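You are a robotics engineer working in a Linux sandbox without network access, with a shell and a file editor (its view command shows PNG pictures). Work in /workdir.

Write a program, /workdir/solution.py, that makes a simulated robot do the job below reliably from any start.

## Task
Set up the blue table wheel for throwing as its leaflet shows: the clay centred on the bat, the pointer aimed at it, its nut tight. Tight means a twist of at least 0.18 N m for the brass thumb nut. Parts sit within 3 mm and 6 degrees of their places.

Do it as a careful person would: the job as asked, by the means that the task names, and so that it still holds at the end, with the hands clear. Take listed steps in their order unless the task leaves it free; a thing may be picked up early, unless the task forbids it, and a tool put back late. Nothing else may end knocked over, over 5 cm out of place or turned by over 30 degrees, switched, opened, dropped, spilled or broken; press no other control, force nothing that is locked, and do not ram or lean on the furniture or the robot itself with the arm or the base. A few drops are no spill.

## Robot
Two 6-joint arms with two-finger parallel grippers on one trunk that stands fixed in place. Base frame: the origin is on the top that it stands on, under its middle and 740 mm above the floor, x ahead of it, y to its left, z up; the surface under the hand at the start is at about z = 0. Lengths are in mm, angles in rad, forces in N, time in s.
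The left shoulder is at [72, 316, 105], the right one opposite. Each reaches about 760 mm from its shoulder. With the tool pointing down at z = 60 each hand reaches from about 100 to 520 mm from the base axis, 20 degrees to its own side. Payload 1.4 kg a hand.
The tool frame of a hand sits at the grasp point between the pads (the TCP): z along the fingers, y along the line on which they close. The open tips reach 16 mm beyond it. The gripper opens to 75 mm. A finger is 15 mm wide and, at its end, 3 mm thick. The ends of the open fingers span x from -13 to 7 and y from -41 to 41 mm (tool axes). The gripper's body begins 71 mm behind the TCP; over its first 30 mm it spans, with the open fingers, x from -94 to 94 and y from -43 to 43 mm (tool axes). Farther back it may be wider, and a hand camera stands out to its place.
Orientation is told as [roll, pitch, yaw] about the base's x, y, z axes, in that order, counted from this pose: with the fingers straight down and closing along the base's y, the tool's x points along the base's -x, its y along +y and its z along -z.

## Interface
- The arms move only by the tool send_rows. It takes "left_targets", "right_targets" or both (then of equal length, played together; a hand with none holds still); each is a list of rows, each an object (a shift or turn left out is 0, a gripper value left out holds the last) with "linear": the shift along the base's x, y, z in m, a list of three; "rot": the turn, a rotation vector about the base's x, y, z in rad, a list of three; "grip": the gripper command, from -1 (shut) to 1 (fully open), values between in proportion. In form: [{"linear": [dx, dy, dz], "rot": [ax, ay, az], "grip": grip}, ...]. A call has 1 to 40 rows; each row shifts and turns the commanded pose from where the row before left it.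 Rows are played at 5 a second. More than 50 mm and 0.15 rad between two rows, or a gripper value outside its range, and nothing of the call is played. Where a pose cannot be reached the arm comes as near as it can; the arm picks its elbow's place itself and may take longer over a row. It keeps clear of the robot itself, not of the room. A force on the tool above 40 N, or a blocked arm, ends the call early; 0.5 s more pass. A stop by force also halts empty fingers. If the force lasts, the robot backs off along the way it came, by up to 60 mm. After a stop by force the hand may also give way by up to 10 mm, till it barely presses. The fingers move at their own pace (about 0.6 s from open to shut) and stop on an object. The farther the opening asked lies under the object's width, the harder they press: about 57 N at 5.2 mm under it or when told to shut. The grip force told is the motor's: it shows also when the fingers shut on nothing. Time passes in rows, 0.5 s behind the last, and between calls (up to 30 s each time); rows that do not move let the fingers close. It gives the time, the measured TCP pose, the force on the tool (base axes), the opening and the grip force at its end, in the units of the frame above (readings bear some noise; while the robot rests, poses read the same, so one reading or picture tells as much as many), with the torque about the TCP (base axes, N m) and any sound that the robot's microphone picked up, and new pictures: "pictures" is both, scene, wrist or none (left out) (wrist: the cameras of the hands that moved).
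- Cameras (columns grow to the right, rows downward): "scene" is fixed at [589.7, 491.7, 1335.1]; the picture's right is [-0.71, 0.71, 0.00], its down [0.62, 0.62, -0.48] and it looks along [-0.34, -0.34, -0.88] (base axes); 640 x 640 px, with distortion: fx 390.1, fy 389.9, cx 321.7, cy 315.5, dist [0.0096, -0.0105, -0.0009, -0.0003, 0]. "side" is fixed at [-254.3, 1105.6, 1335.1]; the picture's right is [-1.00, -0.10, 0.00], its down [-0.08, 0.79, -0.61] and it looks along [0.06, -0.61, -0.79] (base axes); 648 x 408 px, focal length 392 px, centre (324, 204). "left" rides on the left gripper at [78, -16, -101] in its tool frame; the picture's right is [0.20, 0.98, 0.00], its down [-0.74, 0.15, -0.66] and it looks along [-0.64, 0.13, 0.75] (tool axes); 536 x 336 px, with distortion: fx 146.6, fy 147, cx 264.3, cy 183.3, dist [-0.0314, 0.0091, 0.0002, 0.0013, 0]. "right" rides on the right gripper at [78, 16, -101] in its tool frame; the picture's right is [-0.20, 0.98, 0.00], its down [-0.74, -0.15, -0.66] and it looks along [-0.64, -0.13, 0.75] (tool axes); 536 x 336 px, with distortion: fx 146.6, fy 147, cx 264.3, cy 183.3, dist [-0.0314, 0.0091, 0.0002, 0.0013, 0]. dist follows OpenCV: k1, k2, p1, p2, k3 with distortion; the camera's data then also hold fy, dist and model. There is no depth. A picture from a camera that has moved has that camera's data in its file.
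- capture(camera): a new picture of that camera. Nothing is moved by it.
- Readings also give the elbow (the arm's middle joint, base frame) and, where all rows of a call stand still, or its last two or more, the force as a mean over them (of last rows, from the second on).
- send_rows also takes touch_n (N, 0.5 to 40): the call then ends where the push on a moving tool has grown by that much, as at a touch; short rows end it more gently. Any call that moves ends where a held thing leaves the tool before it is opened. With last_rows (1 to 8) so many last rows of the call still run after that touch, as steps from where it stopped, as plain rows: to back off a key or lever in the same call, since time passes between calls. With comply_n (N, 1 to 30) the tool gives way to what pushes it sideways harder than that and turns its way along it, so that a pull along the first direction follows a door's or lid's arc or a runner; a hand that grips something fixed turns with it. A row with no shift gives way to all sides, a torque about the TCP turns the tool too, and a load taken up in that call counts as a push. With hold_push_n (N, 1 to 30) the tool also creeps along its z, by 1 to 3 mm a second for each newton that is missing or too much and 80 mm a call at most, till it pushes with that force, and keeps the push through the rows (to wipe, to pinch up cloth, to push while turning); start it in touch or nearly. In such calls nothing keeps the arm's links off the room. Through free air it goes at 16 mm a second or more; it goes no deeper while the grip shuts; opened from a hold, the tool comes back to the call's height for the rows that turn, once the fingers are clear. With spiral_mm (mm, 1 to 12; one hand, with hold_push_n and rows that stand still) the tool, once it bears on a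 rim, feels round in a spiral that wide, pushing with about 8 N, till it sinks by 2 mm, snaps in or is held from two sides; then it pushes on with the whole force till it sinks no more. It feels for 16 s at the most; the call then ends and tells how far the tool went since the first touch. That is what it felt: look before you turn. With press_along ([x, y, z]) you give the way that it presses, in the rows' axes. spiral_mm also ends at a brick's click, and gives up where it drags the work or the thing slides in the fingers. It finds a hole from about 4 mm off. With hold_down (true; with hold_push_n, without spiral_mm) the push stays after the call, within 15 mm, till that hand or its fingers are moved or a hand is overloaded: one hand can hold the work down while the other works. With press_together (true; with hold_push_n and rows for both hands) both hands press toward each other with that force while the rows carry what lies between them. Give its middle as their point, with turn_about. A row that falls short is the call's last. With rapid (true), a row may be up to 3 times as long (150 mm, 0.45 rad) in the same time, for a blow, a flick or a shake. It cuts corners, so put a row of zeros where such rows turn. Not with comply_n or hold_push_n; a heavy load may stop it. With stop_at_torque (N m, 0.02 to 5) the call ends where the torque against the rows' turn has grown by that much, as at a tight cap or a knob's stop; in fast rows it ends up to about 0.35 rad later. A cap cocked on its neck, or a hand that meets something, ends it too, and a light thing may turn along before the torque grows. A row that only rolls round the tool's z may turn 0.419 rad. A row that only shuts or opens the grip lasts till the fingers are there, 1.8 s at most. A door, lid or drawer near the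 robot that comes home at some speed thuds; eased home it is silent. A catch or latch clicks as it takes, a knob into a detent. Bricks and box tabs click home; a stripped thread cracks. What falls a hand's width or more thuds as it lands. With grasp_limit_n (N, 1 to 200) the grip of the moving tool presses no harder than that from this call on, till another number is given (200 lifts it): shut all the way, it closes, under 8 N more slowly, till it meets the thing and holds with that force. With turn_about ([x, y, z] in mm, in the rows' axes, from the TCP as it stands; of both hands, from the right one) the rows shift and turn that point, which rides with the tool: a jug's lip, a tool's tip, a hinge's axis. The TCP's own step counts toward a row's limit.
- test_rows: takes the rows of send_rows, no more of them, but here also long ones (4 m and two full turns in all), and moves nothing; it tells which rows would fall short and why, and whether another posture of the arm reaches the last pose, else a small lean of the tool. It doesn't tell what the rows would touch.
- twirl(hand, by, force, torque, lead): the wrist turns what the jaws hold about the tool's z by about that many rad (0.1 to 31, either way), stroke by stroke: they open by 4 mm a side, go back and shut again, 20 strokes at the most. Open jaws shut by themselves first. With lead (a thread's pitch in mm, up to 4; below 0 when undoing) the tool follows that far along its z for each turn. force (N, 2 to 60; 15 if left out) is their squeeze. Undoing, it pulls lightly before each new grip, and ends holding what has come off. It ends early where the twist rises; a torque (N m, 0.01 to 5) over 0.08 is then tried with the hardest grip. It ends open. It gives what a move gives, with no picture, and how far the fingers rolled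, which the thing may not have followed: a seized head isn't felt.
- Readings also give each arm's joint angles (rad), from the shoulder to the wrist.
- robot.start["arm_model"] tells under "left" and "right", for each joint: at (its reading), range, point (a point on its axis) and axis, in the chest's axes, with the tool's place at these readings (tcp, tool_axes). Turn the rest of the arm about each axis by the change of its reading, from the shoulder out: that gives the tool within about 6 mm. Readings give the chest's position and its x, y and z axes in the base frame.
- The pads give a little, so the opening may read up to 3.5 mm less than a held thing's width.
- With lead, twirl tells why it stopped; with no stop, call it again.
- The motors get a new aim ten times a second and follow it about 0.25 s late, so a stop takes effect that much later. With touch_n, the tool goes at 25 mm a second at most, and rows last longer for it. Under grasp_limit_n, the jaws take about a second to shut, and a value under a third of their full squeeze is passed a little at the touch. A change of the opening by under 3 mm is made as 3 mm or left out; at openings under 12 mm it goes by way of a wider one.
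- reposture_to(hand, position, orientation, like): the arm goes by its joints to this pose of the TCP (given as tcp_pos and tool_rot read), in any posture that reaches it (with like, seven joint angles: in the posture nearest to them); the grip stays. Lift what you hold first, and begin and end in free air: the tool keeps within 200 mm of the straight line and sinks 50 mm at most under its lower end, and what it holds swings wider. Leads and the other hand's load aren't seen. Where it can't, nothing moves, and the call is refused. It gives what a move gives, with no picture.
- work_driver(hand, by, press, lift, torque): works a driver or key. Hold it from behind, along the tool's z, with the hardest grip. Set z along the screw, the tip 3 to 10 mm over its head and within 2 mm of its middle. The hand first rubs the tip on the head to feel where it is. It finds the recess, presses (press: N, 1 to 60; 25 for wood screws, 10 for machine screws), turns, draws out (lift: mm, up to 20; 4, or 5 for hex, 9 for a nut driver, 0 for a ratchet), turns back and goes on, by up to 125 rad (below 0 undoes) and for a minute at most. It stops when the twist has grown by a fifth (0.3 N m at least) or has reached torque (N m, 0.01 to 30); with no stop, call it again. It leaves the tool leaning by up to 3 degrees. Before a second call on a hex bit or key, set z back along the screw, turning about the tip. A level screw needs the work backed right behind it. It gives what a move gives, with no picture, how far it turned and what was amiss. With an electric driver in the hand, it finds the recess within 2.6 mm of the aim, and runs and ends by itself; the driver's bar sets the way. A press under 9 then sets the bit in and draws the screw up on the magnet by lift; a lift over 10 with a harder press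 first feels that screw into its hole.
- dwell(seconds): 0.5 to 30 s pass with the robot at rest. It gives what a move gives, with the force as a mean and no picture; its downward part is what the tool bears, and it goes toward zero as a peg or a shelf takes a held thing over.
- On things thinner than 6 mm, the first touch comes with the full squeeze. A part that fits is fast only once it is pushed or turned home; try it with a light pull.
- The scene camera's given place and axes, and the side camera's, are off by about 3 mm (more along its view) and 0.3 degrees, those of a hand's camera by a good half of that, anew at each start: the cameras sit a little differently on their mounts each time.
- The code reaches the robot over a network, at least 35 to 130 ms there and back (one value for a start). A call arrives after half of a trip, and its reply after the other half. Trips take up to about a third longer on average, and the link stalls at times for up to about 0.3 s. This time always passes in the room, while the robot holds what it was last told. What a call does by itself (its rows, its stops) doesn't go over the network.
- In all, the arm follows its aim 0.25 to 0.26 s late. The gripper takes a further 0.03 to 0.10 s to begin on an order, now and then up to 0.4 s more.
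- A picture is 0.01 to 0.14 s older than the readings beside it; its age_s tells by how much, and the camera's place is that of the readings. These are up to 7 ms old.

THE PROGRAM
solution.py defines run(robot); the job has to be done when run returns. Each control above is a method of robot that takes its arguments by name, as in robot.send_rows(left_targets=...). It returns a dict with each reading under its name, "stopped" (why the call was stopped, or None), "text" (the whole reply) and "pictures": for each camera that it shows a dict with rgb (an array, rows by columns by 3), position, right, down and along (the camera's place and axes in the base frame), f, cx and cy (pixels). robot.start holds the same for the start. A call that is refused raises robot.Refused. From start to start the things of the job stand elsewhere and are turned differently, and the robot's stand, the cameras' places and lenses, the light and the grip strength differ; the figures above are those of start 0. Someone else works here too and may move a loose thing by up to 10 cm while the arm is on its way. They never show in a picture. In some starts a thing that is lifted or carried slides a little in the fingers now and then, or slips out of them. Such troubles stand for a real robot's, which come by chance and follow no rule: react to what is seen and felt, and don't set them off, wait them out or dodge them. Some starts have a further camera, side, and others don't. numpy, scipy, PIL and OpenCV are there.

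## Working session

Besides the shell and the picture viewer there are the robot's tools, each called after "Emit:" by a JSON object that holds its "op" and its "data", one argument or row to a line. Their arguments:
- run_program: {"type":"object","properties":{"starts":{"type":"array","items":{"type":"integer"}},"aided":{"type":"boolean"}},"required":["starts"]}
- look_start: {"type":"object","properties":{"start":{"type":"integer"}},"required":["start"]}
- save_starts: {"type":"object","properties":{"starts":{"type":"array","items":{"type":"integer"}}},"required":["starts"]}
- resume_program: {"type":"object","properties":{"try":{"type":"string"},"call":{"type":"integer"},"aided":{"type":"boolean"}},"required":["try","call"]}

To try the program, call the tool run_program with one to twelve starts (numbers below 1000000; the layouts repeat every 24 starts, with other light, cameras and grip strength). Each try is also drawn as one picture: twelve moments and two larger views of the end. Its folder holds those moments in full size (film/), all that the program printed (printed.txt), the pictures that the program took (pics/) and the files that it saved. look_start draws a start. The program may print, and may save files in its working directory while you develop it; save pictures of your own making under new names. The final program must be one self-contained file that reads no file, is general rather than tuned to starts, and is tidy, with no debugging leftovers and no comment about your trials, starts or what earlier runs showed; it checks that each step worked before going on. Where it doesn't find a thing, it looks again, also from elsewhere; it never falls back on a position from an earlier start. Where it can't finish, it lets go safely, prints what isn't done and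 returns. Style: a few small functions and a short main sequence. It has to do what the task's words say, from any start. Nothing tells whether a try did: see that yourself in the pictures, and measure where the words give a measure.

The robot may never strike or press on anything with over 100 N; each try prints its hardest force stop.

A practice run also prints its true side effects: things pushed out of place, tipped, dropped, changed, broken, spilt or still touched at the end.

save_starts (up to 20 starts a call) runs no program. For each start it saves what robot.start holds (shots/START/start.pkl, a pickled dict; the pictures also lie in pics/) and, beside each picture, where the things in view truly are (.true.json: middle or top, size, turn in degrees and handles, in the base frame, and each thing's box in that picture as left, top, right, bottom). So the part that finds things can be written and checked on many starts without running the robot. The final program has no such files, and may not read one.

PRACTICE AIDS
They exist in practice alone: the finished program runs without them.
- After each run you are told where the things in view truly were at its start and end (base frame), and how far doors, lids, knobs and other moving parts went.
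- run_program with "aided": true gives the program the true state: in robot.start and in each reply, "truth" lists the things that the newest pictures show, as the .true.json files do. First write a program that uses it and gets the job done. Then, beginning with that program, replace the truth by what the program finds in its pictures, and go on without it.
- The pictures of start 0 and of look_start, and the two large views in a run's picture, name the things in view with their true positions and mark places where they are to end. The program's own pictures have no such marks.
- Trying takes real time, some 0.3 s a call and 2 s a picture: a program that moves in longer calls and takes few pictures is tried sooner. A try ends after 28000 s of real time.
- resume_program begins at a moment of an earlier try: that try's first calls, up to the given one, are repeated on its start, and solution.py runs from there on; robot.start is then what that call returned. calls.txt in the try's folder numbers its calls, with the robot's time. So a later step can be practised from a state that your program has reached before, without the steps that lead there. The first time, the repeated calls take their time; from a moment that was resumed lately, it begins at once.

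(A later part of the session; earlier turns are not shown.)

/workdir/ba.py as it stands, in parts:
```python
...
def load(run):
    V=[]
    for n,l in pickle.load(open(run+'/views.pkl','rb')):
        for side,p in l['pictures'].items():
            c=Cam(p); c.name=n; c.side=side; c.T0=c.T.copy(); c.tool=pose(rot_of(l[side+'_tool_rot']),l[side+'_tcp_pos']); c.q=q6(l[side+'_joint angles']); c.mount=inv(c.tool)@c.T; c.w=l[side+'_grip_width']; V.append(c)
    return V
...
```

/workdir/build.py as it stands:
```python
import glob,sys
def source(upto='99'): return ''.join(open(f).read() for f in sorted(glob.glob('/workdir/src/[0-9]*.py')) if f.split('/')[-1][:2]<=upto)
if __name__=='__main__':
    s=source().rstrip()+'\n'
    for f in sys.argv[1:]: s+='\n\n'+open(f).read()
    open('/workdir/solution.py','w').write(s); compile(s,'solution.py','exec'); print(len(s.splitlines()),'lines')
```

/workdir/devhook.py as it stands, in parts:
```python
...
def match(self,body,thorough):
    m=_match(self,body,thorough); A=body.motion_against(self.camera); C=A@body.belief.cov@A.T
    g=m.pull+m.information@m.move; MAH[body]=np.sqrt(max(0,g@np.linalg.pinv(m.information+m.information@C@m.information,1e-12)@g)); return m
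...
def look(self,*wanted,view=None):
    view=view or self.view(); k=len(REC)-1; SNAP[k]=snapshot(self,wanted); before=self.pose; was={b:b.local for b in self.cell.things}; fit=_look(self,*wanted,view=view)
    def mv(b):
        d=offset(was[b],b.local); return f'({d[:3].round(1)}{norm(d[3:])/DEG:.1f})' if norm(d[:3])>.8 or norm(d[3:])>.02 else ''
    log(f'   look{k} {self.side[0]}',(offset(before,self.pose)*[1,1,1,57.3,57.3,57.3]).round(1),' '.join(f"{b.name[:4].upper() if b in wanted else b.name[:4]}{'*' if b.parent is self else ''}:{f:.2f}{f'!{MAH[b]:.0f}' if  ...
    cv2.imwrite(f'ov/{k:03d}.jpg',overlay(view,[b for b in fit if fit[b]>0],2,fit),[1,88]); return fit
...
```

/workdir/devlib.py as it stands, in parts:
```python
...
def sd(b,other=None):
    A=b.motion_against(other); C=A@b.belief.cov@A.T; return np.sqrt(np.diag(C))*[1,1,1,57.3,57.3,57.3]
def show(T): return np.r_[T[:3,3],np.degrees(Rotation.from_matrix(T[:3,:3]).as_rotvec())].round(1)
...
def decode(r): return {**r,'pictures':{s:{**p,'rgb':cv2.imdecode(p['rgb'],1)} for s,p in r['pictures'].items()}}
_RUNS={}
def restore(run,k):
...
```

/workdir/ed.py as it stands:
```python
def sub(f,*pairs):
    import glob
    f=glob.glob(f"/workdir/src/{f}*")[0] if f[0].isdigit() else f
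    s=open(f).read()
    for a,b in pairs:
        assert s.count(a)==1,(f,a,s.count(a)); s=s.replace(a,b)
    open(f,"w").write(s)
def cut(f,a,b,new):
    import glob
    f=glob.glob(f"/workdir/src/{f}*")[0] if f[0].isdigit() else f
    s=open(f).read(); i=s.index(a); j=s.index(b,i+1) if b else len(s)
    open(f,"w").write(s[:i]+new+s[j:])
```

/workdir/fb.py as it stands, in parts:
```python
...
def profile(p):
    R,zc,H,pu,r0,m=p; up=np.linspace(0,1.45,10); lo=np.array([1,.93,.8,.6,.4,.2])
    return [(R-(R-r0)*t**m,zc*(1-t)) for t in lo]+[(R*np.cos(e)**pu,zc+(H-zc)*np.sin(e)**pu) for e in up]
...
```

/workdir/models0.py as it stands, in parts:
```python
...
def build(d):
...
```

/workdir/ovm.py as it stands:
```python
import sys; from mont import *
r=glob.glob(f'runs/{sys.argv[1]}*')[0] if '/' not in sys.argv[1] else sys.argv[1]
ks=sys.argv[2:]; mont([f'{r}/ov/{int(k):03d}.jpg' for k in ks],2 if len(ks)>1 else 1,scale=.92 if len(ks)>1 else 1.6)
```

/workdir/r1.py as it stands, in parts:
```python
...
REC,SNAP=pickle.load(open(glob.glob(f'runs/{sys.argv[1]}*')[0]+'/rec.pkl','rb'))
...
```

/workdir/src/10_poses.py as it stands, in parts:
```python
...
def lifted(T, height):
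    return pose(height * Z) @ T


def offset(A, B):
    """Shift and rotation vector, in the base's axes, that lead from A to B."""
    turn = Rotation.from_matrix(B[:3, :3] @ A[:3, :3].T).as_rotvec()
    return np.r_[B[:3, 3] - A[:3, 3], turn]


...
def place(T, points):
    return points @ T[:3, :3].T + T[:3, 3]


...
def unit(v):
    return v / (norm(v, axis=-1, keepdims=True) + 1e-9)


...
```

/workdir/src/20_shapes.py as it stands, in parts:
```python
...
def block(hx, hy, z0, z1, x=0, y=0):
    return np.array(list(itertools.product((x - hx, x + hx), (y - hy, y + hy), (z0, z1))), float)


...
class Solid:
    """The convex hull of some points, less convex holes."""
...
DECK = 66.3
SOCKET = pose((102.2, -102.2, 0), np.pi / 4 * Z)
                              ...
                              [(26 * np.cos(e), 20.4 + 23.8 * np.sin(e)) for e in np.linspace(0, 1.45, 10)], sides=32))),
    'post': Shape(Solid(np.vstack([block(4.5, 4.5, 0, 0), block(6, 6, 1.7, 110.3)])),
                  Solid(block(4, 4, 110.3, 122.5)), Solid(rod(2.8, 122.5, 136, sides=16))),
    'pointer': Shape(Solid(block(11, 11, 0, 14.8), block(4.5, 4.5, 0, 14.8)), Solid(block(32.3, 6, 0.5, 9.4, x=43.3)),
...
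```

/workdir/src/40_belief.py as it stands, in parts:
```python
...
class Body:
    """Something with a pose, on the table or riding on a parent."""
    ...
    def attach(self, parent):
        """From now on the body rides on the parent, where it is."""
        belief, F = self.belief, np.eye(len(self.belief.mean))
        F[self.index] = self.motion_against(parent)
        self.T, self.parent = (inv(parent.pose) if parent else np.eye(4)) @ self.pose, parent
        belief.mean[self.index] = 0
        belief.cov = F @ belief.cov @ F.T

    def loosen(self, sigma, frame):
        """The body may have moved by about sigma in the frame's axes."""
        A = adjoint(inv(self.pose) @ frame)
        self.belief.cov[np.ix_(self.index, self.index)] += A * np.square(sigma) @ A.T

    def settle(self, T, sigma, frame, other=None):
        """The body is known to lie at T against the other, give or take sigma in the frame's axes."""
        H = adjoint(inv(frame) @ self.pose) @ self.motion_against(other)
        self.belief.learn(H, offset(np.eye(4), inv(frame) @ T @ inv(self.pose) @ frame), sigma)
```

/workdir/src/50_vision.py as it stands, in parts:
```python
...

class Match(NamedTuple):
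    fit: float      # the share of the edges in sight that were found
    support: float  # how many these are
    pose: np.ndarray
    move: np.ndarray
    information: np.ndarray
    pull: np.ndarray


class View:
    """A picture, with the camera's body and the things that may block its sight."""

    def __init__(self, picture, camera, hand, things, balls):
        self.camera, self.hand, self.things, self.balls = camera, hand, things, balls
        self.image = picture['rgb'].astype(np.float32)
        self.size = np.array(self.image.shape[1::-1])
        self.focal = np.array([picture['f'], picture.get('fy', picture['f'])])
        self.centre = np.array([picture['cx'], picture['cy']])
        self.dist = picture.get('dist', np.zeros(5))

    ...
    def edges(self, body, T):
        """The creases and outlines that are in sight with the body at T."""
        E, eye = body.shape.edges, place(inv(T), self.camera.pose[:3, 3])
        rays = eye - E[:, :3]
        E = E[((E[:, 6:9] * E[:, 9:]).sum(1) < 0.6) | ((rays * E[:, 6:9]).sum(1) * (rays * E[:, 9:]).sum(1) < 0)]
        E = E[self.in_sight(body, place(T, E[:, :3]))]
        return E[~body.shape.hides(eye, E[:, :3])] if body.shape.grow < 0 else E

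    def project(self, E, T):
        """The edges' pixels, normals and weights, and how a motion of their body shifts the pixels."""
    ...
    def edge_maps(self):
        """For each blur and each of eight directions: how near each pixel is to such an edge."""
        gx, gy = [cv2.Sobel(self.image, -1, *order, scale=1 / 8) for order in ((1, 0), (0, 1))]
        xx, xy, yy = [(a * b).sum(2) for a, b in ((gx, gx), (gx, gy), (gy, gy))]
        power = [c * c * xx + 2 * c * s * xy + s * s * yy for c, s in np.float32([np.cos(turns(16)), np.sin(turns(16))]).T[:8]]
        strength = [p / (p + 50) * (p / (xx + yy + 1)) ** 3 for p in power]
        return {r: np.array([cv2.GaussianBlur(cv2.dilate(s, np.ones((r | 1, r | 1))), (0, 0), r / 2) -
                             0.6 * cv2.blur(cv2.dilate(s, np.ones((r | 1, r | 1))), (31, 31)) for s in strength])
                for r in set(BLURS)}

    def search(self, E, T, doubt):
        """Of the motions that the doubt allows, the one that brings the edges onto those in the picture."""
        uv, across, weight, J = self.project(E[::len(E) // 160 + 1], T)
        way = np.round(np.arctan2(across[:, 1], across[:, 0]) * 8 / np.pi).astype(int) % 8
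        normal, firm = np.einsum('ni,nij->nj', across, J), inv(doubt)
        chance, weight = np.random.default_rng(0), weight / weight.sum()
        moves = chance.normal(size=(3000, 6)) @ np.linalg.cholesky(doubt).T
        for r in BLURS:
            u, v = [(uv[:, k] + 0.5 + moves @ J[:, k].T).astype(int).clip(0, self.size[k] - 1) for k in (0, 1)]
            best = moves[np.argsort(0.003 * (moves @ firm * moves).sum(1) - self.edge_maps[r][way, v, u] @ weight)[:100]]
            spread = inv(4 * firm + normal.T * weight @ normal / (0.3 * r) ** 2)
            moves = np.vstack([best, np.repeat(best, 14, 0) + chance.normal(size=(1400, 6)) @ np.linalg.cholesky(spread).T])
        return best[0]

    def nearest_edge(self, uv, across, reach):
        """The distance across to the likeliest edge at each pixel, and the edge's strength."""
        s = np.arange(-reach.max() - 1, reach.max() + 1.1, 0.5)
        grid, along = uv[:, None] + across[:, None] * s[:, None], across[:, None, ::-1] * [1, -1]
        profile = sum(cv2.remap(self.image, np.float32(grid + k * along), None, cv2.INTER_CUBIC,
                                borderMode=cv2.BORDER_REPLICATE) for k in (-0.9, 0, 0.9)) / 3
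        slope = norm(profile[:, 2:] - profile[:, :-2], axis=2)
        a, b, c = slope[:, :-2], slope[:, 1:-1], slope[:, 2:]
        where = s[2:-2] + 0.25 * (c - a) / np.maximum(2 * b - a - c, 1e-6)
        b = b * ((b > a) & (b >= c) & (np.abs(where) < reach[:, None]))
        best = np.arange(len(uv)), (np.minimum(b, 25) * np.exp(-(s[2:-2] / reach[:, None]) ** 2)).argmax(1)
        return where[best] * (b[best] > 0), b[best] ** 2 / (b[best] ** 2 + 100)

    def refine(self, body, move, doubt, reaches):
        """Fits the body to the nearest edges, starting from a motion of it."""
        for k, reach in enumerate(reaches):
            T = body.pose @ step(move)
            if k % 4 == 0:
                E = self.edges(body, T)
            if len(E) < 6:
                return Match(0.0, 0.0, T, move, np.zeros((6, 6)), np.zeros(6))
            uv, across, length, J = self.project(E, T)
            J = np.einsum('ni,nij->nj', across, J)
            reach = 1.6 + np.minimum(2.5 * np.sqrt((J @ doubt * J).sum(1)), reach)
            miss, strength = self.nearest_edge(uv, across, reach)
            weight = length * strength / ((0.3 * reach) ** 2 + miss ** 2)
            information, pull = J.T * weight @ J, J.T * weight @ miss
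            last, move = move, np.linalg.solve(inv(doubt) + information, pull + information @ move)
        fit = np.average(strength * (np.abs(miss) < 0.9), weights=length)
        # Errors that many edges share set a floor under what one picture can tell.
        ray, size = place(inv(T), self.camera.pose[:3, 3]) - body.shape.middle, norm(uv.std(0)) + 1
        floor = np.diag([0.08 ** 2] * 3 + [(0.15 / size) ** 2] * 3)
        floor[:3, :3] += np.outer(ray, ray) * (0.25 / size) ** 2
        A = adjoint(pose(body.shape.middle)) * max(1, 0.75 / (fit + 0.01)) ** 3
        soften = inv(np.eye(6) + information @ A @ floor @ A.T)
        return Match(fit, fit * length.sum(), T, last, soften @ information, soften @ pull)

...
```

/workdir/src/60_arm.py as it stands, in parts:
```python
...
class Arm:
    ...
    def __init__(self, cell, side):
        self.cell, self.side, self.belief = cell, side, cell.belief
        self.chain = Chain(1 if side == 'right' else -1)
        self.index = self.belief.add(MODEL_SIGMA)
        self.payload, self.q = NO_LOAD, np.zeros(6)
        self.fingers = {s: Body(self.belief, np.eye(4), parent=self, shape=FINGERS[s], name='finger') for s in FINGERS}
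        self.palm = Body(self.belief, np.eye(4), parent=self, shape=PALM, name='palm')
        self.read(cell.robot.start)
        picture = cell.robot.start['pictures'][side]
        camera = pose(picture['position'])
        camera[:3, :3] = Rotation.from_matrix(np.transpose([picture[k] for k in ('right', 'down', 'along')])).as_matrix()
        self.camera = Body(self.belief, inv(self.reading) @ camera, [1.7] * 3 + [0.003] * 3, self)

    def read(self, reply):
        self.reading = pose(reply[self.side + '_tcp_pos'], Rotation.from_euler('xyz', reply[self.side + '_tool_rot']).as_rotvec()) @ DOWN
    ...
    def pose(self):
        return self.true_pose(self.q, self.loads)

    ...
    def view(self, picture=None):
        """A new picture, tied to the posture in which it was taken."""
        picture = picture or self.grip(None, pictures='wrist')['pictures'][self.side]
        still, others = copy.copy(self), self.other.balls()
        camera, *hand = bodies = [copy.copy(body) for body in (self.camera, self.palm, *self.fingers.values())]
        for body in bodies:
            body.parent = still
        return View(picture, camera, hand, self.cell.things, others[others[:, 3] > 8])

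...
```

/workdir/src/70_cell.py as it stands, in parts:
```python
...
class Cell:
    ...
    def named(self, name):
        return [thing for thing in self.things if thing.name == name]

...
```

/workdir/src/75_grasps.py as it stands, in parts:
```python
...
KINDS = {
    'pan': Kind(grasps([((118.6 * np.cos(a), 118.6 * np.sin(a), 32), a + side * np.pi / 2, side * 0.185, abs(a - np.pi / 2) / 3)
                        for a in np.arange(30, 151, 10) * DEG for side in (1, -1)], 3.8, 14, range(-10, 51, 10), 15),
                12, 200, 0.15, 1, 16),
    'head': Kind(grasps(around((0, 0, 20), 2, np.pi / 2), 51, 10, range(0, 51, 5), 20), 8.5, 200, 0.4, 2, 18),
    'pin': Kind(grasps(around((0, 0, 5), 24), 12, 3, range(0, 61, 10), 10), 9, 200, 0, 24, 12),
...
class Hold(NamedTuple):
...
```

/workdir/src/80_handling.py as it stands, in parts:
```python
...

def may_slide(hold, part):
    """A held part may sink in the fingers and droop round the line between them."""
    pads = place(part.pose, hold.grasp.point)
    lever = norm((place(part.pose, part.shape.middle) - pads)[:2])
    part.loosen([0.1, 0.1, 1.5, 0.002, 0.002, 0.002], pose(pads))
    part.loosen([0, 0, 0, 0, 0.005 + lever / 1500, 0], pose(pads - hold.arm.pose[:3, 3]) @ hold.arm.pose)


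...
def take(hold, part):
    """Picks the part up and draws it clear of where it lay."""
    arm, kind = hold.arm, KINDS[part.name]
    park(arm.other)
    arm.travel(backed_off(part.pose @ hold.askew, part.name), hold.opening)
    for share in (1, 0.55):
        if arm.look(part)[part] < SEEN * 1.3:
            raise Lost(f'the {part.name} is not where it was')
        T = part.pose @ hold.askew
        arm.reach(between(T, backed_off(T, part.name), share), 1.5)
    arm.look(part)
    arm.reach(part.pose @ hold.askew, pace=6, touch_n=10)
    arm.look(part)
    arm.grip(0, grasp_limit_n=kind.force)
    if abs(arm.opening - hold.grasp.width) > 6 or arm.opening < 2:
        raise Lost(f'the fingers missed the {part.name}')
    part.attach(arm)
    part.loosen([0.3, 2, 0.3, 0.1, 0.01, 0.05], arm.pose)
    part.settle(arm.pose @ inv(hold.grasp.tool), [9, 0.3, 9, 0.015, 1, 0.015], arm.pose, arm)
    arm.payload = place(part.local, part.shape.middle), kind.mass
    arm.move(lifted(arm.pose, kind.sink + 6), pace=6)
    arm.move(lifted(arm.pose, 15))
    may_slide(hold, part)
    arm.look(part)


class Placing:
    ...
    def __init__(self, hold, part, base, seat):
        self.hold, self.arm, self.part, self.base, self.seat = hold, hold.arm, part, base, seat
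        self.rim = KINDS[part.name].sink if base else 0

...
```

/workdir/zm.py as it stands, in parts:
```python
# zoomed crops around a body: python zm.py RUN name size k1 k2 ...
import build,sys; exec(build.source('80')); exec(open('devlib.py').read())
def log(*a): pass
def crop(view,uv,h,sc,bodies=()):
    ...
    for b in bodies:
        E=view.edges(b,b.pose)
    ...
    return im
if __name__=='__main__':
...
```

```bash
cd /workdir && python zm.py 024_start52 32 252:0,0,0 254:0,0,0 266:0,0,0 268:0,0,0 313:0,0,0 && python ovm.py 024_start52 243 252 266 268
```

```text
(no output)
```

View /workdir/v/z.png

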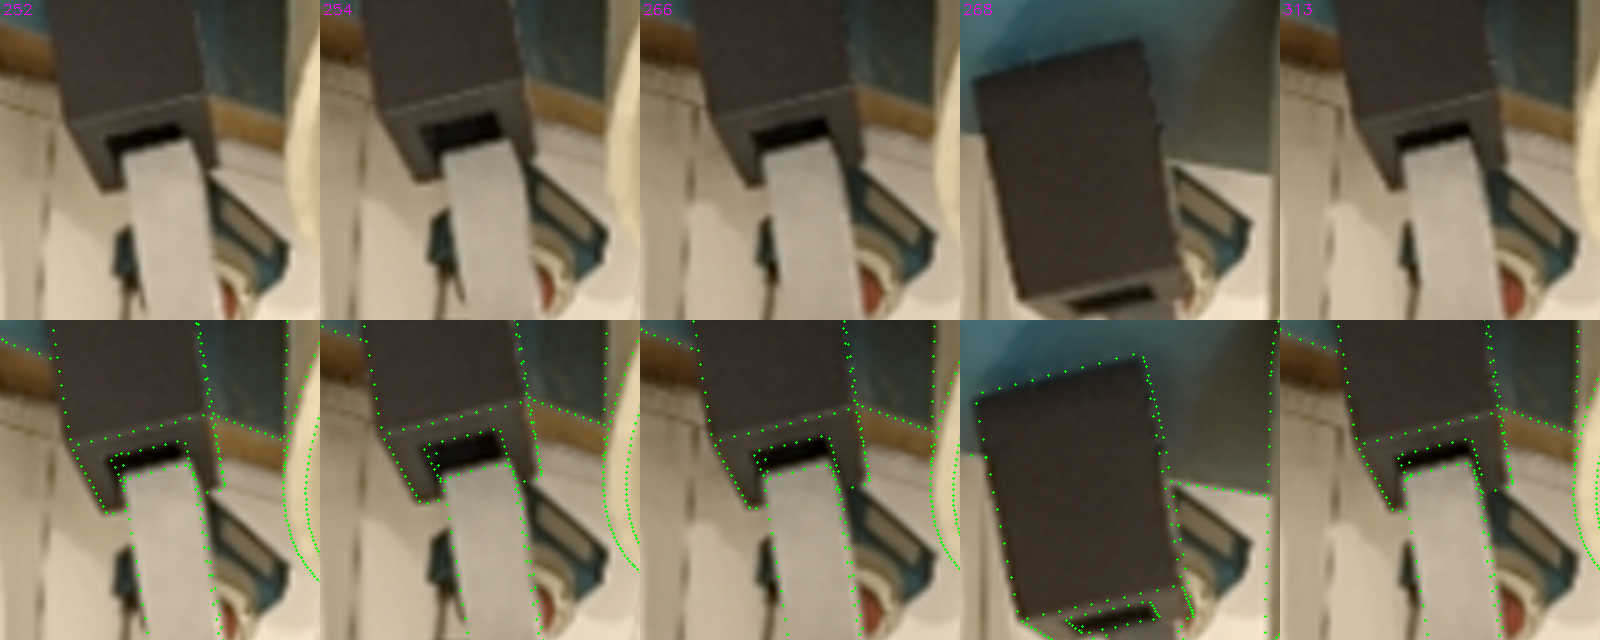

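View /workdir/v/l.png

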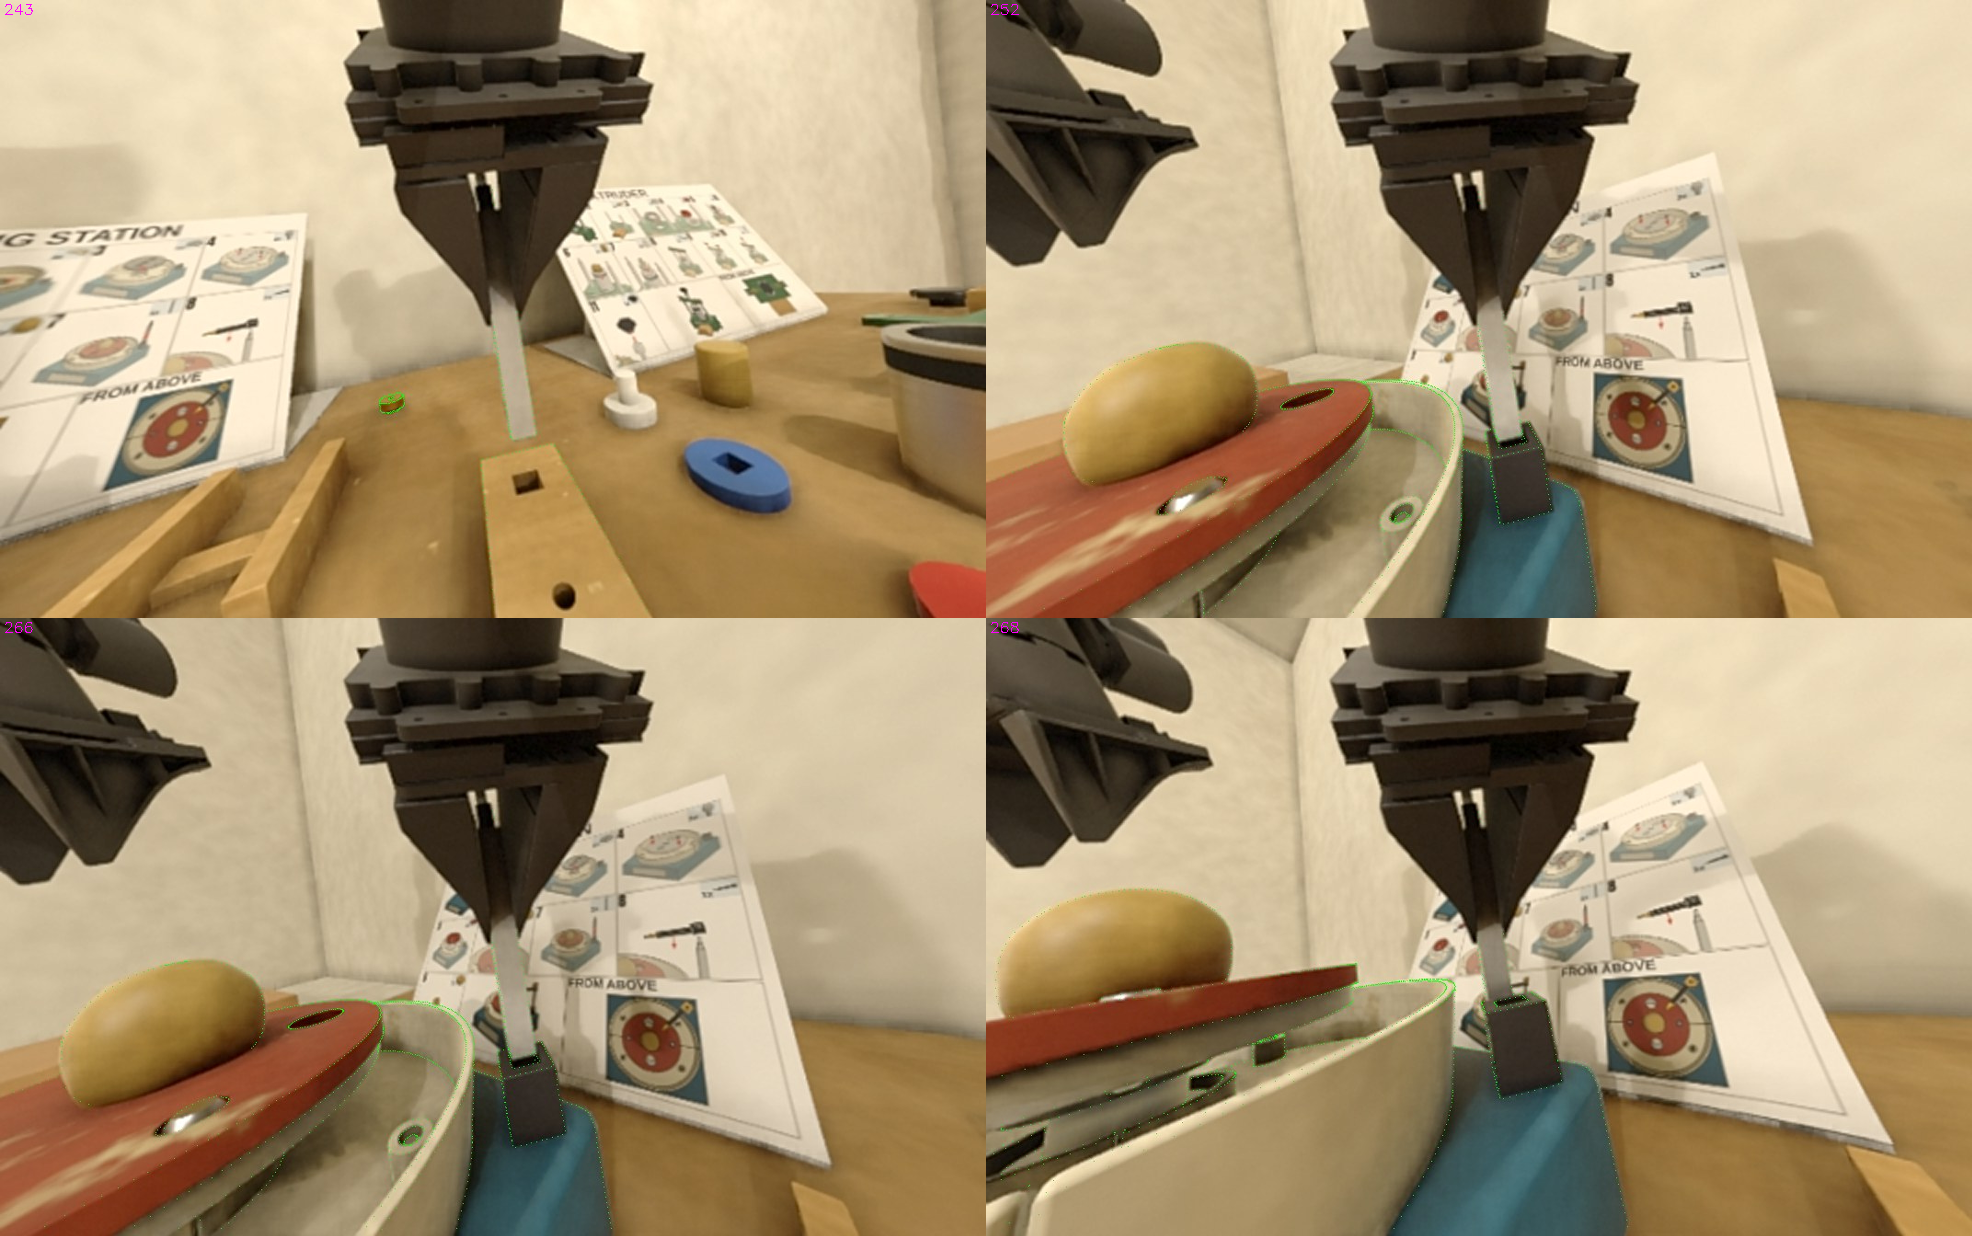

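```bash
cd /workdir && python zm.py 024_start50 24 97 && cp v/z.png v/a.png && python zm.py 024_start51 24 96 98 && cp v/z.png v/b.png && python - <<'E'
import cv2,numpy as np
a,b=cv2.imread('v/a.png'),cv2.imread('v/b.png')
c=cv2.imread('runs/024_start50/ov/097.jpg'); d=cv2.imread('runs/024_start51/ov/098.jpg')
top=np.hstack([a,b]); H=top.shape[0]
r=np.vstack([cv2.resize(x,(int(x.shape[1]*H/2/x.shape[0]),H//2)) for x in (c,d)])
cv2.imwrite('v/c.png',np.hstack([top,r]))
E
```

```text
(no output)
```

View /workdir/v/c.png

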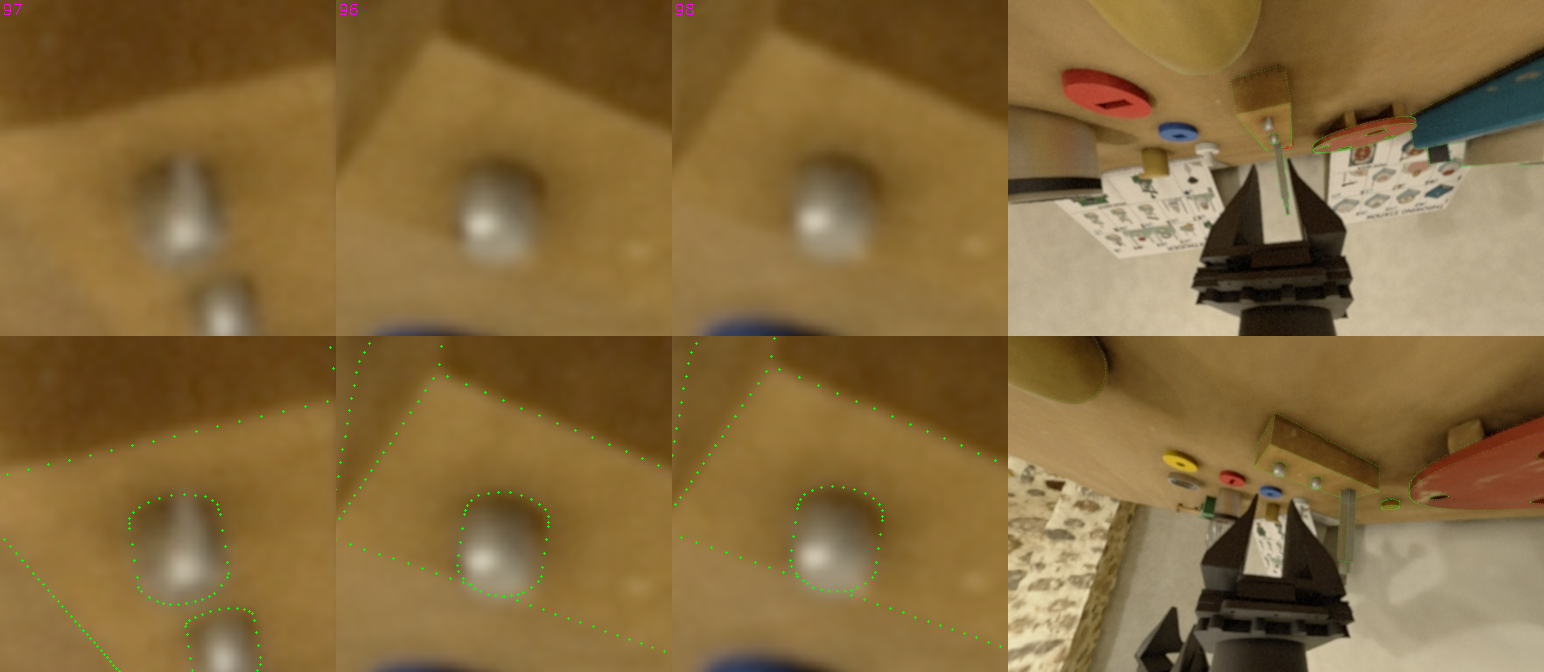

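```bash
cd /workdir && cat > g1.py <<'E'
import build,sys,glob; exec(build.source('80')); exec(open('devlib.py').read())
def stat(im):
    im=im.astype(np.float32); g=np.sqrt(sum((cv2.Sobel(im,-1,*o,scale=1/8)**2).sum(2) for o in ((1,0),(0,1))))
    s=cv2.GaussianBlur(im,(0,0),1.5); g2=np.sqrt(sum((cv2.Sobel(s,-1,*o,scale=1/8)**2).sum(2) for o in ((1,0),(0,1))))
    top=g2>np.percentile(g2,98)
    return np.r_[im.mean(),np.percentile(im,98),np.percentile(g,[25,50,90,98]),g[top].mean()/g2[top].mean()]
for n in range(0,24):
    st=pickle.load(open(f'shots/{n}/start.pkl','rb'))
    print(n,*[stat(st['pictures'][s]['rgb']).round(1) if 0 else ' '.join(f'{x:6.2f}' for x in stat(st['pictures'][s]['rgb']))+' |' for s in ('left','right')])
for r in ('024_start50','024_start51','024_start52','016_start2','020_start3'):
    REC,_=pickle.load(open(f'runs/{r}/rec.pkl','rb'))
    for s in ('left','right'):
        A=np.array([stat(decode(x[2])['pictures'][s]['rgb']) for x in REC if s in x[2]['pictures']][::2]); print(r,s,A[0],A.mean(0),A.std(0))
E
python g1.py
```

```text
0 113.57 224.00   1.48   2.43  18.87  64.87   1.78 |  97.26 219.00   1.90   3.24  22.95  63.12   1.56 |
1 103.68 218.00   1.72   3.02  20.48  56.74   1.62 |  81.48 191.00   2.66   4.15  21.92  62.75   1.68 |
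2 103.23 215.00   2.72   4.39  23.15  63.86   1.70 |  97.81 228.00   2.17   3.74  28.96  72.75   1.71 |
3 113.58 247.00   1.84   3.48  22.55  63.85   1.65 |  98.14 219.00   1.87   3.50  25.97  62.06   1.62 |
4 115.11 240.00   1.55   2.91  18.00  48.60   1.44 | 102.80 224.00   2.57   4.12  21.83  54.83   1.44 |
5  91.55 192.00   1.45   2.74  20.85  55.33   1.71 |  78.90 190.00   1.87   3.23  20.52  47.91   1.53 |
6  97.43 210.00   2.11   3.63  21.80  57.82   1.67 |  86.37 211.00   1.85   3.25  23.06  54.83   1.56 |
7  99.47 204.00   2.68   4.33  20.25  49.33   1.54 |  81.24 195.00   2.59   4.20  20.84  46.46   1.47 |
8 108.17 220.00   1.82   3.31  23.52  66.02   1.74 | 115.24 254.00   3.02   4.91  29.48  69.96   1.59 |
9 104.10 214.00   1.20   2.05  17.12  59.59   1.72 |  79.52 193.00   1.33   2.52  20.82  57.40   1.63 |
10 126.41 243.00   2.06   3.28  21.07  65.41   1.71 | 102.37 223.00   2.04   3.46  22.12  60.07   1.55 |
11  96.30 192.00   1.94   3.03  16.72  55.59   1.76 |  84.72 198.00   1.43   2.63  20.54  53.41   1.52 |
12 103.22 214.00   1.20   2.32  16.44  42.77   1.44 | 107.95 240.00   2.51   4.10  23.29  59.60   1.48 |
13 119.00 251.00   2.93   4.84  24.46  68.86   1.67 |  77.53 188.00   1.36   2.64  18.98  44.03   1.46 |
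14 114.91 228.00   1.43   2.35  16.51  47.21   1.48 | 107.44 235.00   1.56   2.92  22.77  56.23   1.44 |
15  91.15 202.00   1.56   2.66  19.08  57.91   1.55 |  96.99 204.00   2.57   3.94  17.67  54.42   1.59 |
16 110.23 227.00   2.26   3.90  24.00  68.60   1.71 | 105.34 237.00   1.76   3.37  28.74  69.12   1.63 |
17 117.54 245.00   2.19   3.87  25.98  72.58   1.78 | 113.51 247.00   2.95   4.85  27.84  62.55   1.50 |
18  95.91 207.00   2.01   3.40  20.33  59.02   1.70 |  77.97 176.00   2.00   3.29  22.78  55.82   1.68 |
19 106.58 228.00   1.90   3.39  22.86  59.34   1.63 | 107.84 238.00   2.05   3.56  25.11  59.42   1.49 |
20 119.25 249.00   2.14   3.89  21.97  61.87   1.61 |  95.74 215.00   1.70   3.19  25.14  61.12   1.61 |
21 120.94 252.00   2.65   4.47  26.06  71.02   1.75 | 106.85 248.00   2.30   4.04  29.13  70.53   1.61 |
22 128.52 252.00   2.44   4.19  22.45  60.48   1.55 | 125.00 255.00   1.85   3.58  30.27  76.90   1.67 |
23 100.71 202.00   2.65   4.28  19.30  48.60   1.56 | 109.94 228.00   2.72   4.52  25.13  54.35   1.43 |
024_start50 left [ 95.75 212.     2.14   3.63  22.58  65.79   1.78] [ 92.89 195.29   1.99   3.25  20.32  62.62   1.73] [ 7.46 13.52  0.16  0.41  6.24 11.23  0.06]
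024_start50 right [ 78.77 191.     1.84   3.2   19.53  43.63   1.45] [ 88.31 187.67   1.75   2.9   17.76  44.38   1.44] [7.   4.03 0.07 0.22 1.59 2.08 0.01]
024_start51 left [ 90.15 194.     1.53   2.91  17.07  43.98   1.51] [ 84.88 174.53   1.44   2.49  15.35  40.56   1.46] [ 6.03 12.39  0.15  0.43  3.72  5.12  0.03]
024_start51 right [ 81.89 191.     1.65   3.05  22.23  53.68   1.6 ] [ 90.15 191.5    1.58   2.81  21.21  56.13   1.61] [8.26 0.5  0.07 0.24 1.02 2.45 0.01]
024_start52 left [ 89.66 193.     2.28   3.7   18.41  58.39   1.79] [ 84.27 178.46   2.17   3.41  18.23  57.24   1.75] [ 8.91 12.45  0.13  0.32  5.63 11.57  0.07]
024_start52 right [ 94.32 223.     1.43   2.79  22.92  63.9    1.58] [116.9  230.94   1.26   2.41  20.98  68.91   1.62] [ 8.39 11.35  0.11  0.21  2.43  4.77  0.02]
016_start2 left [103.23 215.     2.72   4.39  23.15  63.86   1.7 ] [ 98.55 203.79   2.56   4.05  23.07  65.69   1.68] [ 9.51 13.42  0.16  0.38  5.91 11.23  0.06]
016_start2 right [ 97.81 228.     2.17   3.74  28.96  72.75   1.71] [111.94 220.26   1.89   3.02  21.21  71.33   1.66] [ 7.1  12.5   0.1   0.23  4.54  6.15  0.04]
020_start3 left [113.58 247.     1.84   3.48  22.55  63.85   1.65] [115.8  237.     1.82   3.31  21.95  64.67   1.65] [ 2.23 10.    0.02  0.17  0.6   0.83  0.  ]
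020_start3 right [ 98.14 219.     1.87   3.5   25.97  62.06   1.62] [109.4  213.14   1.6    2.68  20.71  61.61   1.6 ] [ 6.36 11.2   0.14  0.39  3.96  4.81  0.02]
```

```bash
cd /workdir && python - <<'E'
from ed import *
sub('50',("    def __init__(self, picture, camera, hand, things, balls):\n        self.camera, self.hand, self.things, self.balls = camera, hand, things, balls\n",
"    def __init__(self, picture, gain, camera, hand, things, balls):\n        self.gain, self.camera, self.hand, self.things, self.balls = gain, camera, hand, things, balls\n"),
("        gx, gy = [cv2.Sobel(self.image, -1, *order, scale=1 / 8) for order in ((1, 0), (0, 1))]\n","        gx, gy = gradients(self.image * self.gain)\n"),
("        slope = norm(profile[:, 2:] - profile[:, :-2], axis=2)\n","        slope = norm(profile[:, 2:] - profile[:, :-2], axis=2) * self.gain\n"),
("class Match(NamedTuple):",'''def gradients(image):
    return [cv2.Sobel(np.float32(image), -1, *order, scale=1 / 8) for order in ((1, 0), (0, 1))]


def gain_for(picture):
    """The factor that brings a camera's edges to a standard strength."""
    return float(70 / np.percentile(norm(np.dstack(gradients(picture['rgb'])), axis=2), 98))


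class Match(NamedTuple):'''))
sub('60',("        self.camera = Body(self.belief, inv(self.reading) @ camera, [1.7] * 3 + [0.003] * 3, self)\n","        self.camera = Body(self.belief, inv(self.reading) @ camera, [1.7] * 3 + [0.003] * 3, self)\n        self.gain = gain_for(picture)\n"),
("return View(picture, camera,","return View(picture, self.gain, camera,"))
sub('80',('''    part.attach(arm)
    part.loosen([0.3, 2, 0.3, 0.1, 0.01, 0.05], arm.pose)
    part.settle(arm.pose @ inv(hold.grasp.tool), [9, 0.3, 9, 0.015, 1, 0.015], arm.pose, arm)
    arm.payload = place(part.local, part.shape.middle), kind.mass
''','''    grasped(hold, part)
'''),("def may_slide(hold, part):",'''def grasped(hold, part):
    """The pads have centred the part and lined it up with themselves."""
    arm = hold.arm
    part.attach(arm)
    part.loosen([0.3, 2, 0.3, 0.1, 0.01, 0.05], arm.pose)
    part.settle(arm.pose @ inv(hold.grasp.tool), [9, 0.3, 9, 0.015, 1, 0.015], arm.pose, arm)
    arm.payload = place(part.local, part.shape.middle), KINDS[part.name].mass


def may_slide(hold, part):'''))
E
cat > rp.py <<'E'
# replay of one pick and carry: python rp.py RUN k0 k1
import build,sys,glob; exec(build.source('85')); exec(open('devlib.py').read())
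def log(*a): pass
def replay(run,k0,k1,each):
    c,arm,view,wanted=restore(run,k0); REC,SNAP=_RUNS[run]; part=wanted[0]; slides=0
    for k in range(k0,k1+1):
        ctl,o,r=REC[k]; r=decode(r)
        for a in c.arms: a.read(r)
        if 'grasp_limit_n' in o and not part.held:
            g=min(KINDS[part.name].grasps,key=lambda g:norm(offset(part.pose@g.tool,arm.pose)*[1,1,1,50,50,50])); hold=Hold(0,arm,g,0,None); grasped(hold,part); slides=2; each(k,c,arm,part,None,r)
        if k in SNAP:
            if slides: may_slide(hold,part); slides-=1
            v=arm.view(r['pictures'][arm.side]); fit=arm.look(*[c.things[i] for i in SNAP[k]['wanted']],view=v); each(k,c,arm,part,fit,r)
if __name__=='__main__':
    def each(k,c,arm,part,fit,r):
        W=c.named('wheel')[0]; print(k,'%.2f'%fit[part] if fit else 'grip','in hand',show(inv(arm.pose)@part.pose),'sd',sd(part,arm).round(1),'miss',(offset(W.pose@lifted(SOCKET,DECK),part.pose)[:3]).round(1))
    replay(sys.argv[1],int(sys.argv[2]),int(sys.argv[3]),each)
E
python rp.py 024_start52 232 266
```

```text
232 0.90 in hand [  61.6   -4.8  105.8    0.3 -130.4   -1. ] sd [0.8 0.4 0.5 0.2 0.3 0.3] miss [ -51.1 -284.   -61.9]
234 0.85 in hand [  56.2    0.8  104.4    0.6 -130.1    0.3] sd [0.8 0.4 0.5 0.2 0.3 0.3] miss [ -51.1 -284.1  -61.9]
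237 0.90 in hand [  55.1   -0.8   80.6   -0.  -129.7   -0.1] sd [0.8 0.4 0.5 0.2 0.3 0.3] miss [ -51.2 -284.1  -61.8]
239 0.85 in hand [  50.4   -1.5   49.8    0.5 -130.2   -0.2] sd [0.7 0.3 0.4 0.2 0.3 0.3] miss [ -51.4 -284.   -61.8]
240 grip in hand [  50.3   -0.    49.4    0.  -130.2    0. ] sd [1.1 1.1 0.6 0.8 0.6 0.8] miss [ -51.1 -282.2  -61.8]
243 0.94 in hand [  49.9   -0.5   48.6    2.1 -130.1   -1.2] sd [1.  0.4 0.7 0.3 0.7 0.6] miss [ -53.3 -284.4  -10.1]
245 0.80 in hand [  49.6   -0.2   47.3    1.9 -129.6   -0.9] sd [1.  0.4 0.7 0.3 0.7 0.5] miss [ 3.  -1.4 49.6]
249 0.78 in hand [  49.9   -0.    46.9    1.6 -129.3   -0.7] sd [1.  0.3 0.6 0.2 0.7 0.5] miss [-0.9 -0.  36.9]
252 0.84 in hand [  50.1    0.    46.6    1.6 -129.1   -0.6] sd [0.9 0.3 0.6 0.2 0.7 0.4] miss [-1.1  0.4 33.3]
254 0.79 in hand [  50.2    0.1   46.4    1.6 -128.9   -0.6] sd [0.9 0.3 0.5 0.2 0.6 0.4] miss [ 2.   3.7 32.7]
256 0.81 in hand [  50.3    0.1   46.     1.6 -128.7   -0.5] sd [0.9 0.3 0.5 0.2 0.6 0.4] miss [ 0.7  2.4 40.1]
258 0.82 in hand [  50.4    0.2   45.5    1.7 -128.4   -0.5] sd [0.9 0.3 0.5 0.2 0.6 0.3] miss [-0.4 -0.7 40.3]
264 0.82 in hand [  50.5    0.2   45.3    1.6 -128.3   -0.5] sd [0.8 0.3 0.5 0.2 0.6 0.3] miss [ 0.5  0.  34. ]
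266 0.78 in hand [  50.6    0.3   45.     1.6 -128.1   -0.4] sd [0.8 0.3 0.5 0.2 0.6 0.3] miss [ 0.2  0.5 33.2]
```

```bash
cd /workdir && python - <<'E'
from ed import *
sub('50',("            information, pull = J.T * weight @ J, J.T * weight @ miss\n",
"""            # Blur makes a thing look stouter or slimmer, which must not be taken for its distance.
            swell = (unit(J[:, :3]) * unit(E[:, 6:9] + E[:, 9:])).sum(1)
            J = J - np.outer(swell, swell * weight @ J) / (swell ** 2 @ weight + 1 / SWELL ** 2)
            information, pull = J.T * weight @ J, J.T * weight @ miss
"""),("BLURS = ","SWELL = 1.0  # pixels\nBLURS = "))
E
python rp.py 024_start52 232 266
```

```text
232 0.90 in hand [  61.7   -4.7  105.8    0.2 -130.4   -0.9] sd [0.9 0.4 0.5 0.2 0.3 0.4] miss [ -51.1 -284.   -61.9]
234 0.84 in hand [  56.3    0.9  104.4    0.5 -130.1    0.4] sd [0.8 0.4 0.5 0.2 0.3 0.3] miss [ -51.1 -284.   -61.9]
237 0.89 in hand [  55.2   -0.8   80.5   -0.2 -129.8   -0.1] sd [0.8 0.4 0.5 0.2 0.3 0.3] miss [ -51.2 -284.   -61.9]
239 0.85 in hand [  50.5   -1.4   49.7    0.3 -130.2   -0.2] sd [0.7 0.3 0.4 0.2 0.3 0.3] miss [ -51.4 -284.   -61.9]
240 grip in hand [  50.4   -0.    49.3    0.  -130.2    0. ] sd [1.1 1.1 0.6 0.8 0.6 0.8] miss [ -51.1 -282.2  -61.9]
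243 0.93 in hand [  50.    -0.5   48.4    2.  -130.1   -1.2] sd [1.1 0.4 0.8 0.3 0.7 0.6] miss [ -53.3 -284.4  -10. ]
245 0.80 in hand [  49.7   -0.3   47.8    2.  -129.9   -1.1] sd [1.1 0.4 0.8 0.3 0.7 0.5] miss [ 3.3 -1.2 49.1]
249 0.77 in hand [  50.    -0.2   47.8    1.8 -129.7   -0.9] sd [1.1 0.3 0.7 0.2 0.7 0.5] miss [-0.3  0.3 36.3]
252 0.81 in hand [  50.1   -0.1   47.6    1.7 -129.6   -0.8] sd [1.1 0.3 0.7 0.2 0.7 0.4] miss [-0.4  0.8 32.6]
254 0.81 in hand [  50.2   -0.1   47.5    1.6 -129.4   -0.8] sd [1.1 0.3 0.7 0.2 0.7 0.4] miss [ 2.8  4.1 32.2]
256 0.79 in hand [  50.2   -0.    47.2    1.6 -129.3   -0.7] sd [1.1 0.3 0.6 0.2 0.7 0.4] miss [ 1.6  2.9 39.4]
258 0.73 in hand [  50.2    0.    47.1    1.7 -129.1   -0.7] sd [1.1 0.3 0.6 0.2 0.7 0.4] miss [ 0.8 -0.  39.5]
264 0.81 in hand [  50.3    0.    46.9    1.6 -129.    -0.7] sd [1.  0.3 0.6 0.2 0.7 0.3] miss [ 1.7  0.8 33.1]
266 0.80 in hand [  50.4    0.1   46.8    1.6 -128.9   -0.6] sd [1.  0.3 0.6 0.2 0.7 0.3] miss [ 1.5  1.3 32.4]
```

```bash
cd /workdir && python - <<'E'
from ed import *
sub('20',("Solid(np.vstack([block(4.5, 4.5, 0, 0), block(6, 6, 1.7, 110.3)])),\n                  Solid(block(4, 4, 110.3, 122.5)),","Solid(block(6, 6, 1.7, 110.3)), Solid(block(4, 4, 110.3, 122.5)),"))
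E
python rp.py 024_start52 232 266 | cut -c1-140; cat > g2.py <<'E'
exec(open('rp.py').read().split("if __name__")[0])
def each(k,c,arm,part,fit,r):
    if k in (243,252,258):
        v=arm.view(r['pictures'][arm.side]); m=v.match(part,False); E=v.edges(part,m.pose); uv,ac,L,J=v.project(E,m.pose); miss,s=v.nearest_edge(uv,ac,np.full(len(uv),1.6))
        J=np.einsum('ni,nij->nj',ac,J); out=(unit(J[:,:3])*unit(E[:,6:9]+E[:,9:])).sum(1)
        print(k,'eye',place(inv(m.pose),v.camera.pose[:3,3]))
        for key in np.unique(np.c_[E[:,6:].round(1)],axis=0):
            w=(E[:,6:].round(1)==key).all(1); print('  ',(key[:3]+key[3:]),'z',E[w,2][[0,-1]].round(),(miss*np.sign(out))[w][::2].round(1))
replay('024_start52',232,258,each)
E
python g2.py
```

```text
232 0.90 in hand [  61.7   -4.7  105.8    0.2 -130.4   -0.9] sd [0.9 0.4 0.5 0.2 0.3 0.4] miss [ -51.1 -284.   -61.9]
234 0.85 in hand [  56.3    0.9  104.4    0.5 -130.1    0.4] sd [0.8 0.4 0.5 0.2 0.3 0.3] miss [ -51.1 -284.   -61.9]
237 0.89 in hand [  55.2   -0.8   80.5   -0.2 -129.8   -0.1] sd [0.8 0.4 0.5 0.2 0.3 0.3] miss [ -51.2 -284.   -61.9]
239 0.84 in hand [  50.5   -1.4   49.7    0.3 -130.2   -0.2] sd [0.7 0.3 0.4 0.2 0.3 0.3] miss [ -51.4 -284.   -61.9]
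240 grip in hand [  50.4   -0.    49.3    0.  -130.2    0. ] sd [1.1 1.1 0.6 0.8 0.6 0.8] miss [ -51.1 -282.2  -61.9]
243 0.94 in hand [  50.5   -0.5   48.8    2.  -130.1   -1.2] sd [1.1 0.4 0.8 0.3 0.7 0.6] miss [ -53.4 -284.4  -10.7]
245 0.82 in hand [  50.4   -0.3   48.3    1.9 -129.9   -1.1] sd [1.1 0.4 0.8 0.3 0.7 0.5] miss [ 3.3 -1.2 48.3]
249 0.82 in hand [  50.6   -0.2   48.3    1.7 -129.8   -1. ] sd [1.1 0.3 0.7 0.2 0.7 0.5] miss [-0.3  0.4 35.5]
252 0.86 in hand [  50.7   -0.1   48.2    1.7 -129.6   -0.9] sd [1.1 0.3 0.7 0.2 0.7 0.4] miss [-0.3  0.8 31.8]
254 0.85 in hand [  50.8   -0.1   48.1    1.7 -129.5   -0.8] sd [1.1 0.3 0.6 0.2 0.7 0.4] miss [ 2.9  4.2 31.3]
256 0.81 in hand [  50.8   -0.1   47.9    1.6 -129.4   -0.8] sd [1.  0.3 0.6 0.2 0.7 0.4] miss [ 1.7  3.  38.6]
258 0.76 in hand [  50.8   -0.    47.8    1.6 -129.3   -0.7] sd [1.  0.3 0.6 0.2 0.7 0.4] miss [ 0.9  0.1 38.6]
264 0.83 in hand [  50.9   -0.    47.7    1.4 -129.3   -0.6] sd [1.  0.3 0.6 0.2 0.7 0.3] miss [ 1.9  0.9 32.2]
266 0.80 in hand [  50.9    0.    47.7    1.3 -129.2   -0.6] sd [1.  0.3 0.6 0.2 0.6 0.3] miss [ 1.8  1.5 31.4]
243 eye [-131.31   10.87   75.39]
   [-1.  1. -0.] z [60.  3.] [ 0.4  0.  -0.1 -0.1  0.1  0.   0.4  0.8  0.2  0.1  0.3  0.5]
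   [-1. -1.  0.] z [ 60. 112.] [ 0.3  0.2  0.2  0.1 -0.  -0.  -0.2 -0.1 -0.  -0.  -0.  -0.1 -0.2 -0.3]
   [-1. -0. -1.] z [2. 2.] [-0.1  0.  -0. ]
   [ 0.  1. -1.] z [2. 2.] [-0.1  0.2  0. ]
   [ 1.  1. -0.] z [ 3. 50.] [-0.1 -0.5 -0.5  0.1 -0.1 -0.2 -0.4 -0.4 -0.6 -0.5]
252 eye [-131.04   13.18   74.12]
   [-1.  1. -0.] z [60.  3.] [ 0.3 -0.2 -0.3 -0.4  0.4 -0.4 -0.7  0.7  0.8  1.2  1.3  0.6]
   [-1. -1.  0.] z [ 60. 112.] [ 0.4  0.4  0.3  1.1 -0.   0.  -0.3  0.   0.2  0.2  0.1  0.1  0.   0. ]
   [-1. -0. -1.] z [2. 2.] [0.4 0.2 0.2]
   [ 0.  1. -1.] z [2. 2.] [ 0.3  0.1 -0.1]
   [ 1.  1. -0.] z [ 3. 50.] [ 0.5  0.5  0.2 -0.4  0.5  0.5 -0.9 -0.4  0.2  0.4]
258 eye [-131.     13.45   73.26]
   [-1.  1. -0.] z [60.  3.] [ 0.2  1.  -0.3 -0.4  0.6  0.4 -0.5  1.2  1.   1.3  1.2  0.9]
   [-1. -1.  0.] z [ 60. 112.] [ 0.4  0.3  0.9  0.4  0.3 -0.6  0.1  0.2  0.2  0.3  0.1 -0.1  0.   0. ]
   [-1. -0. -1.] z [2. 2.] [0.4 0.2 0.3]
   [ 0.  1. -1.] z [2. 2.] [ 0.4  0.5 -0.5]
   [ 1.  1. -0.] z [ 3. 50.] [ 0.5  0.5  0.4  0.4  0.4  0.2 -0.5 -1.2  0.2  0.3]
```

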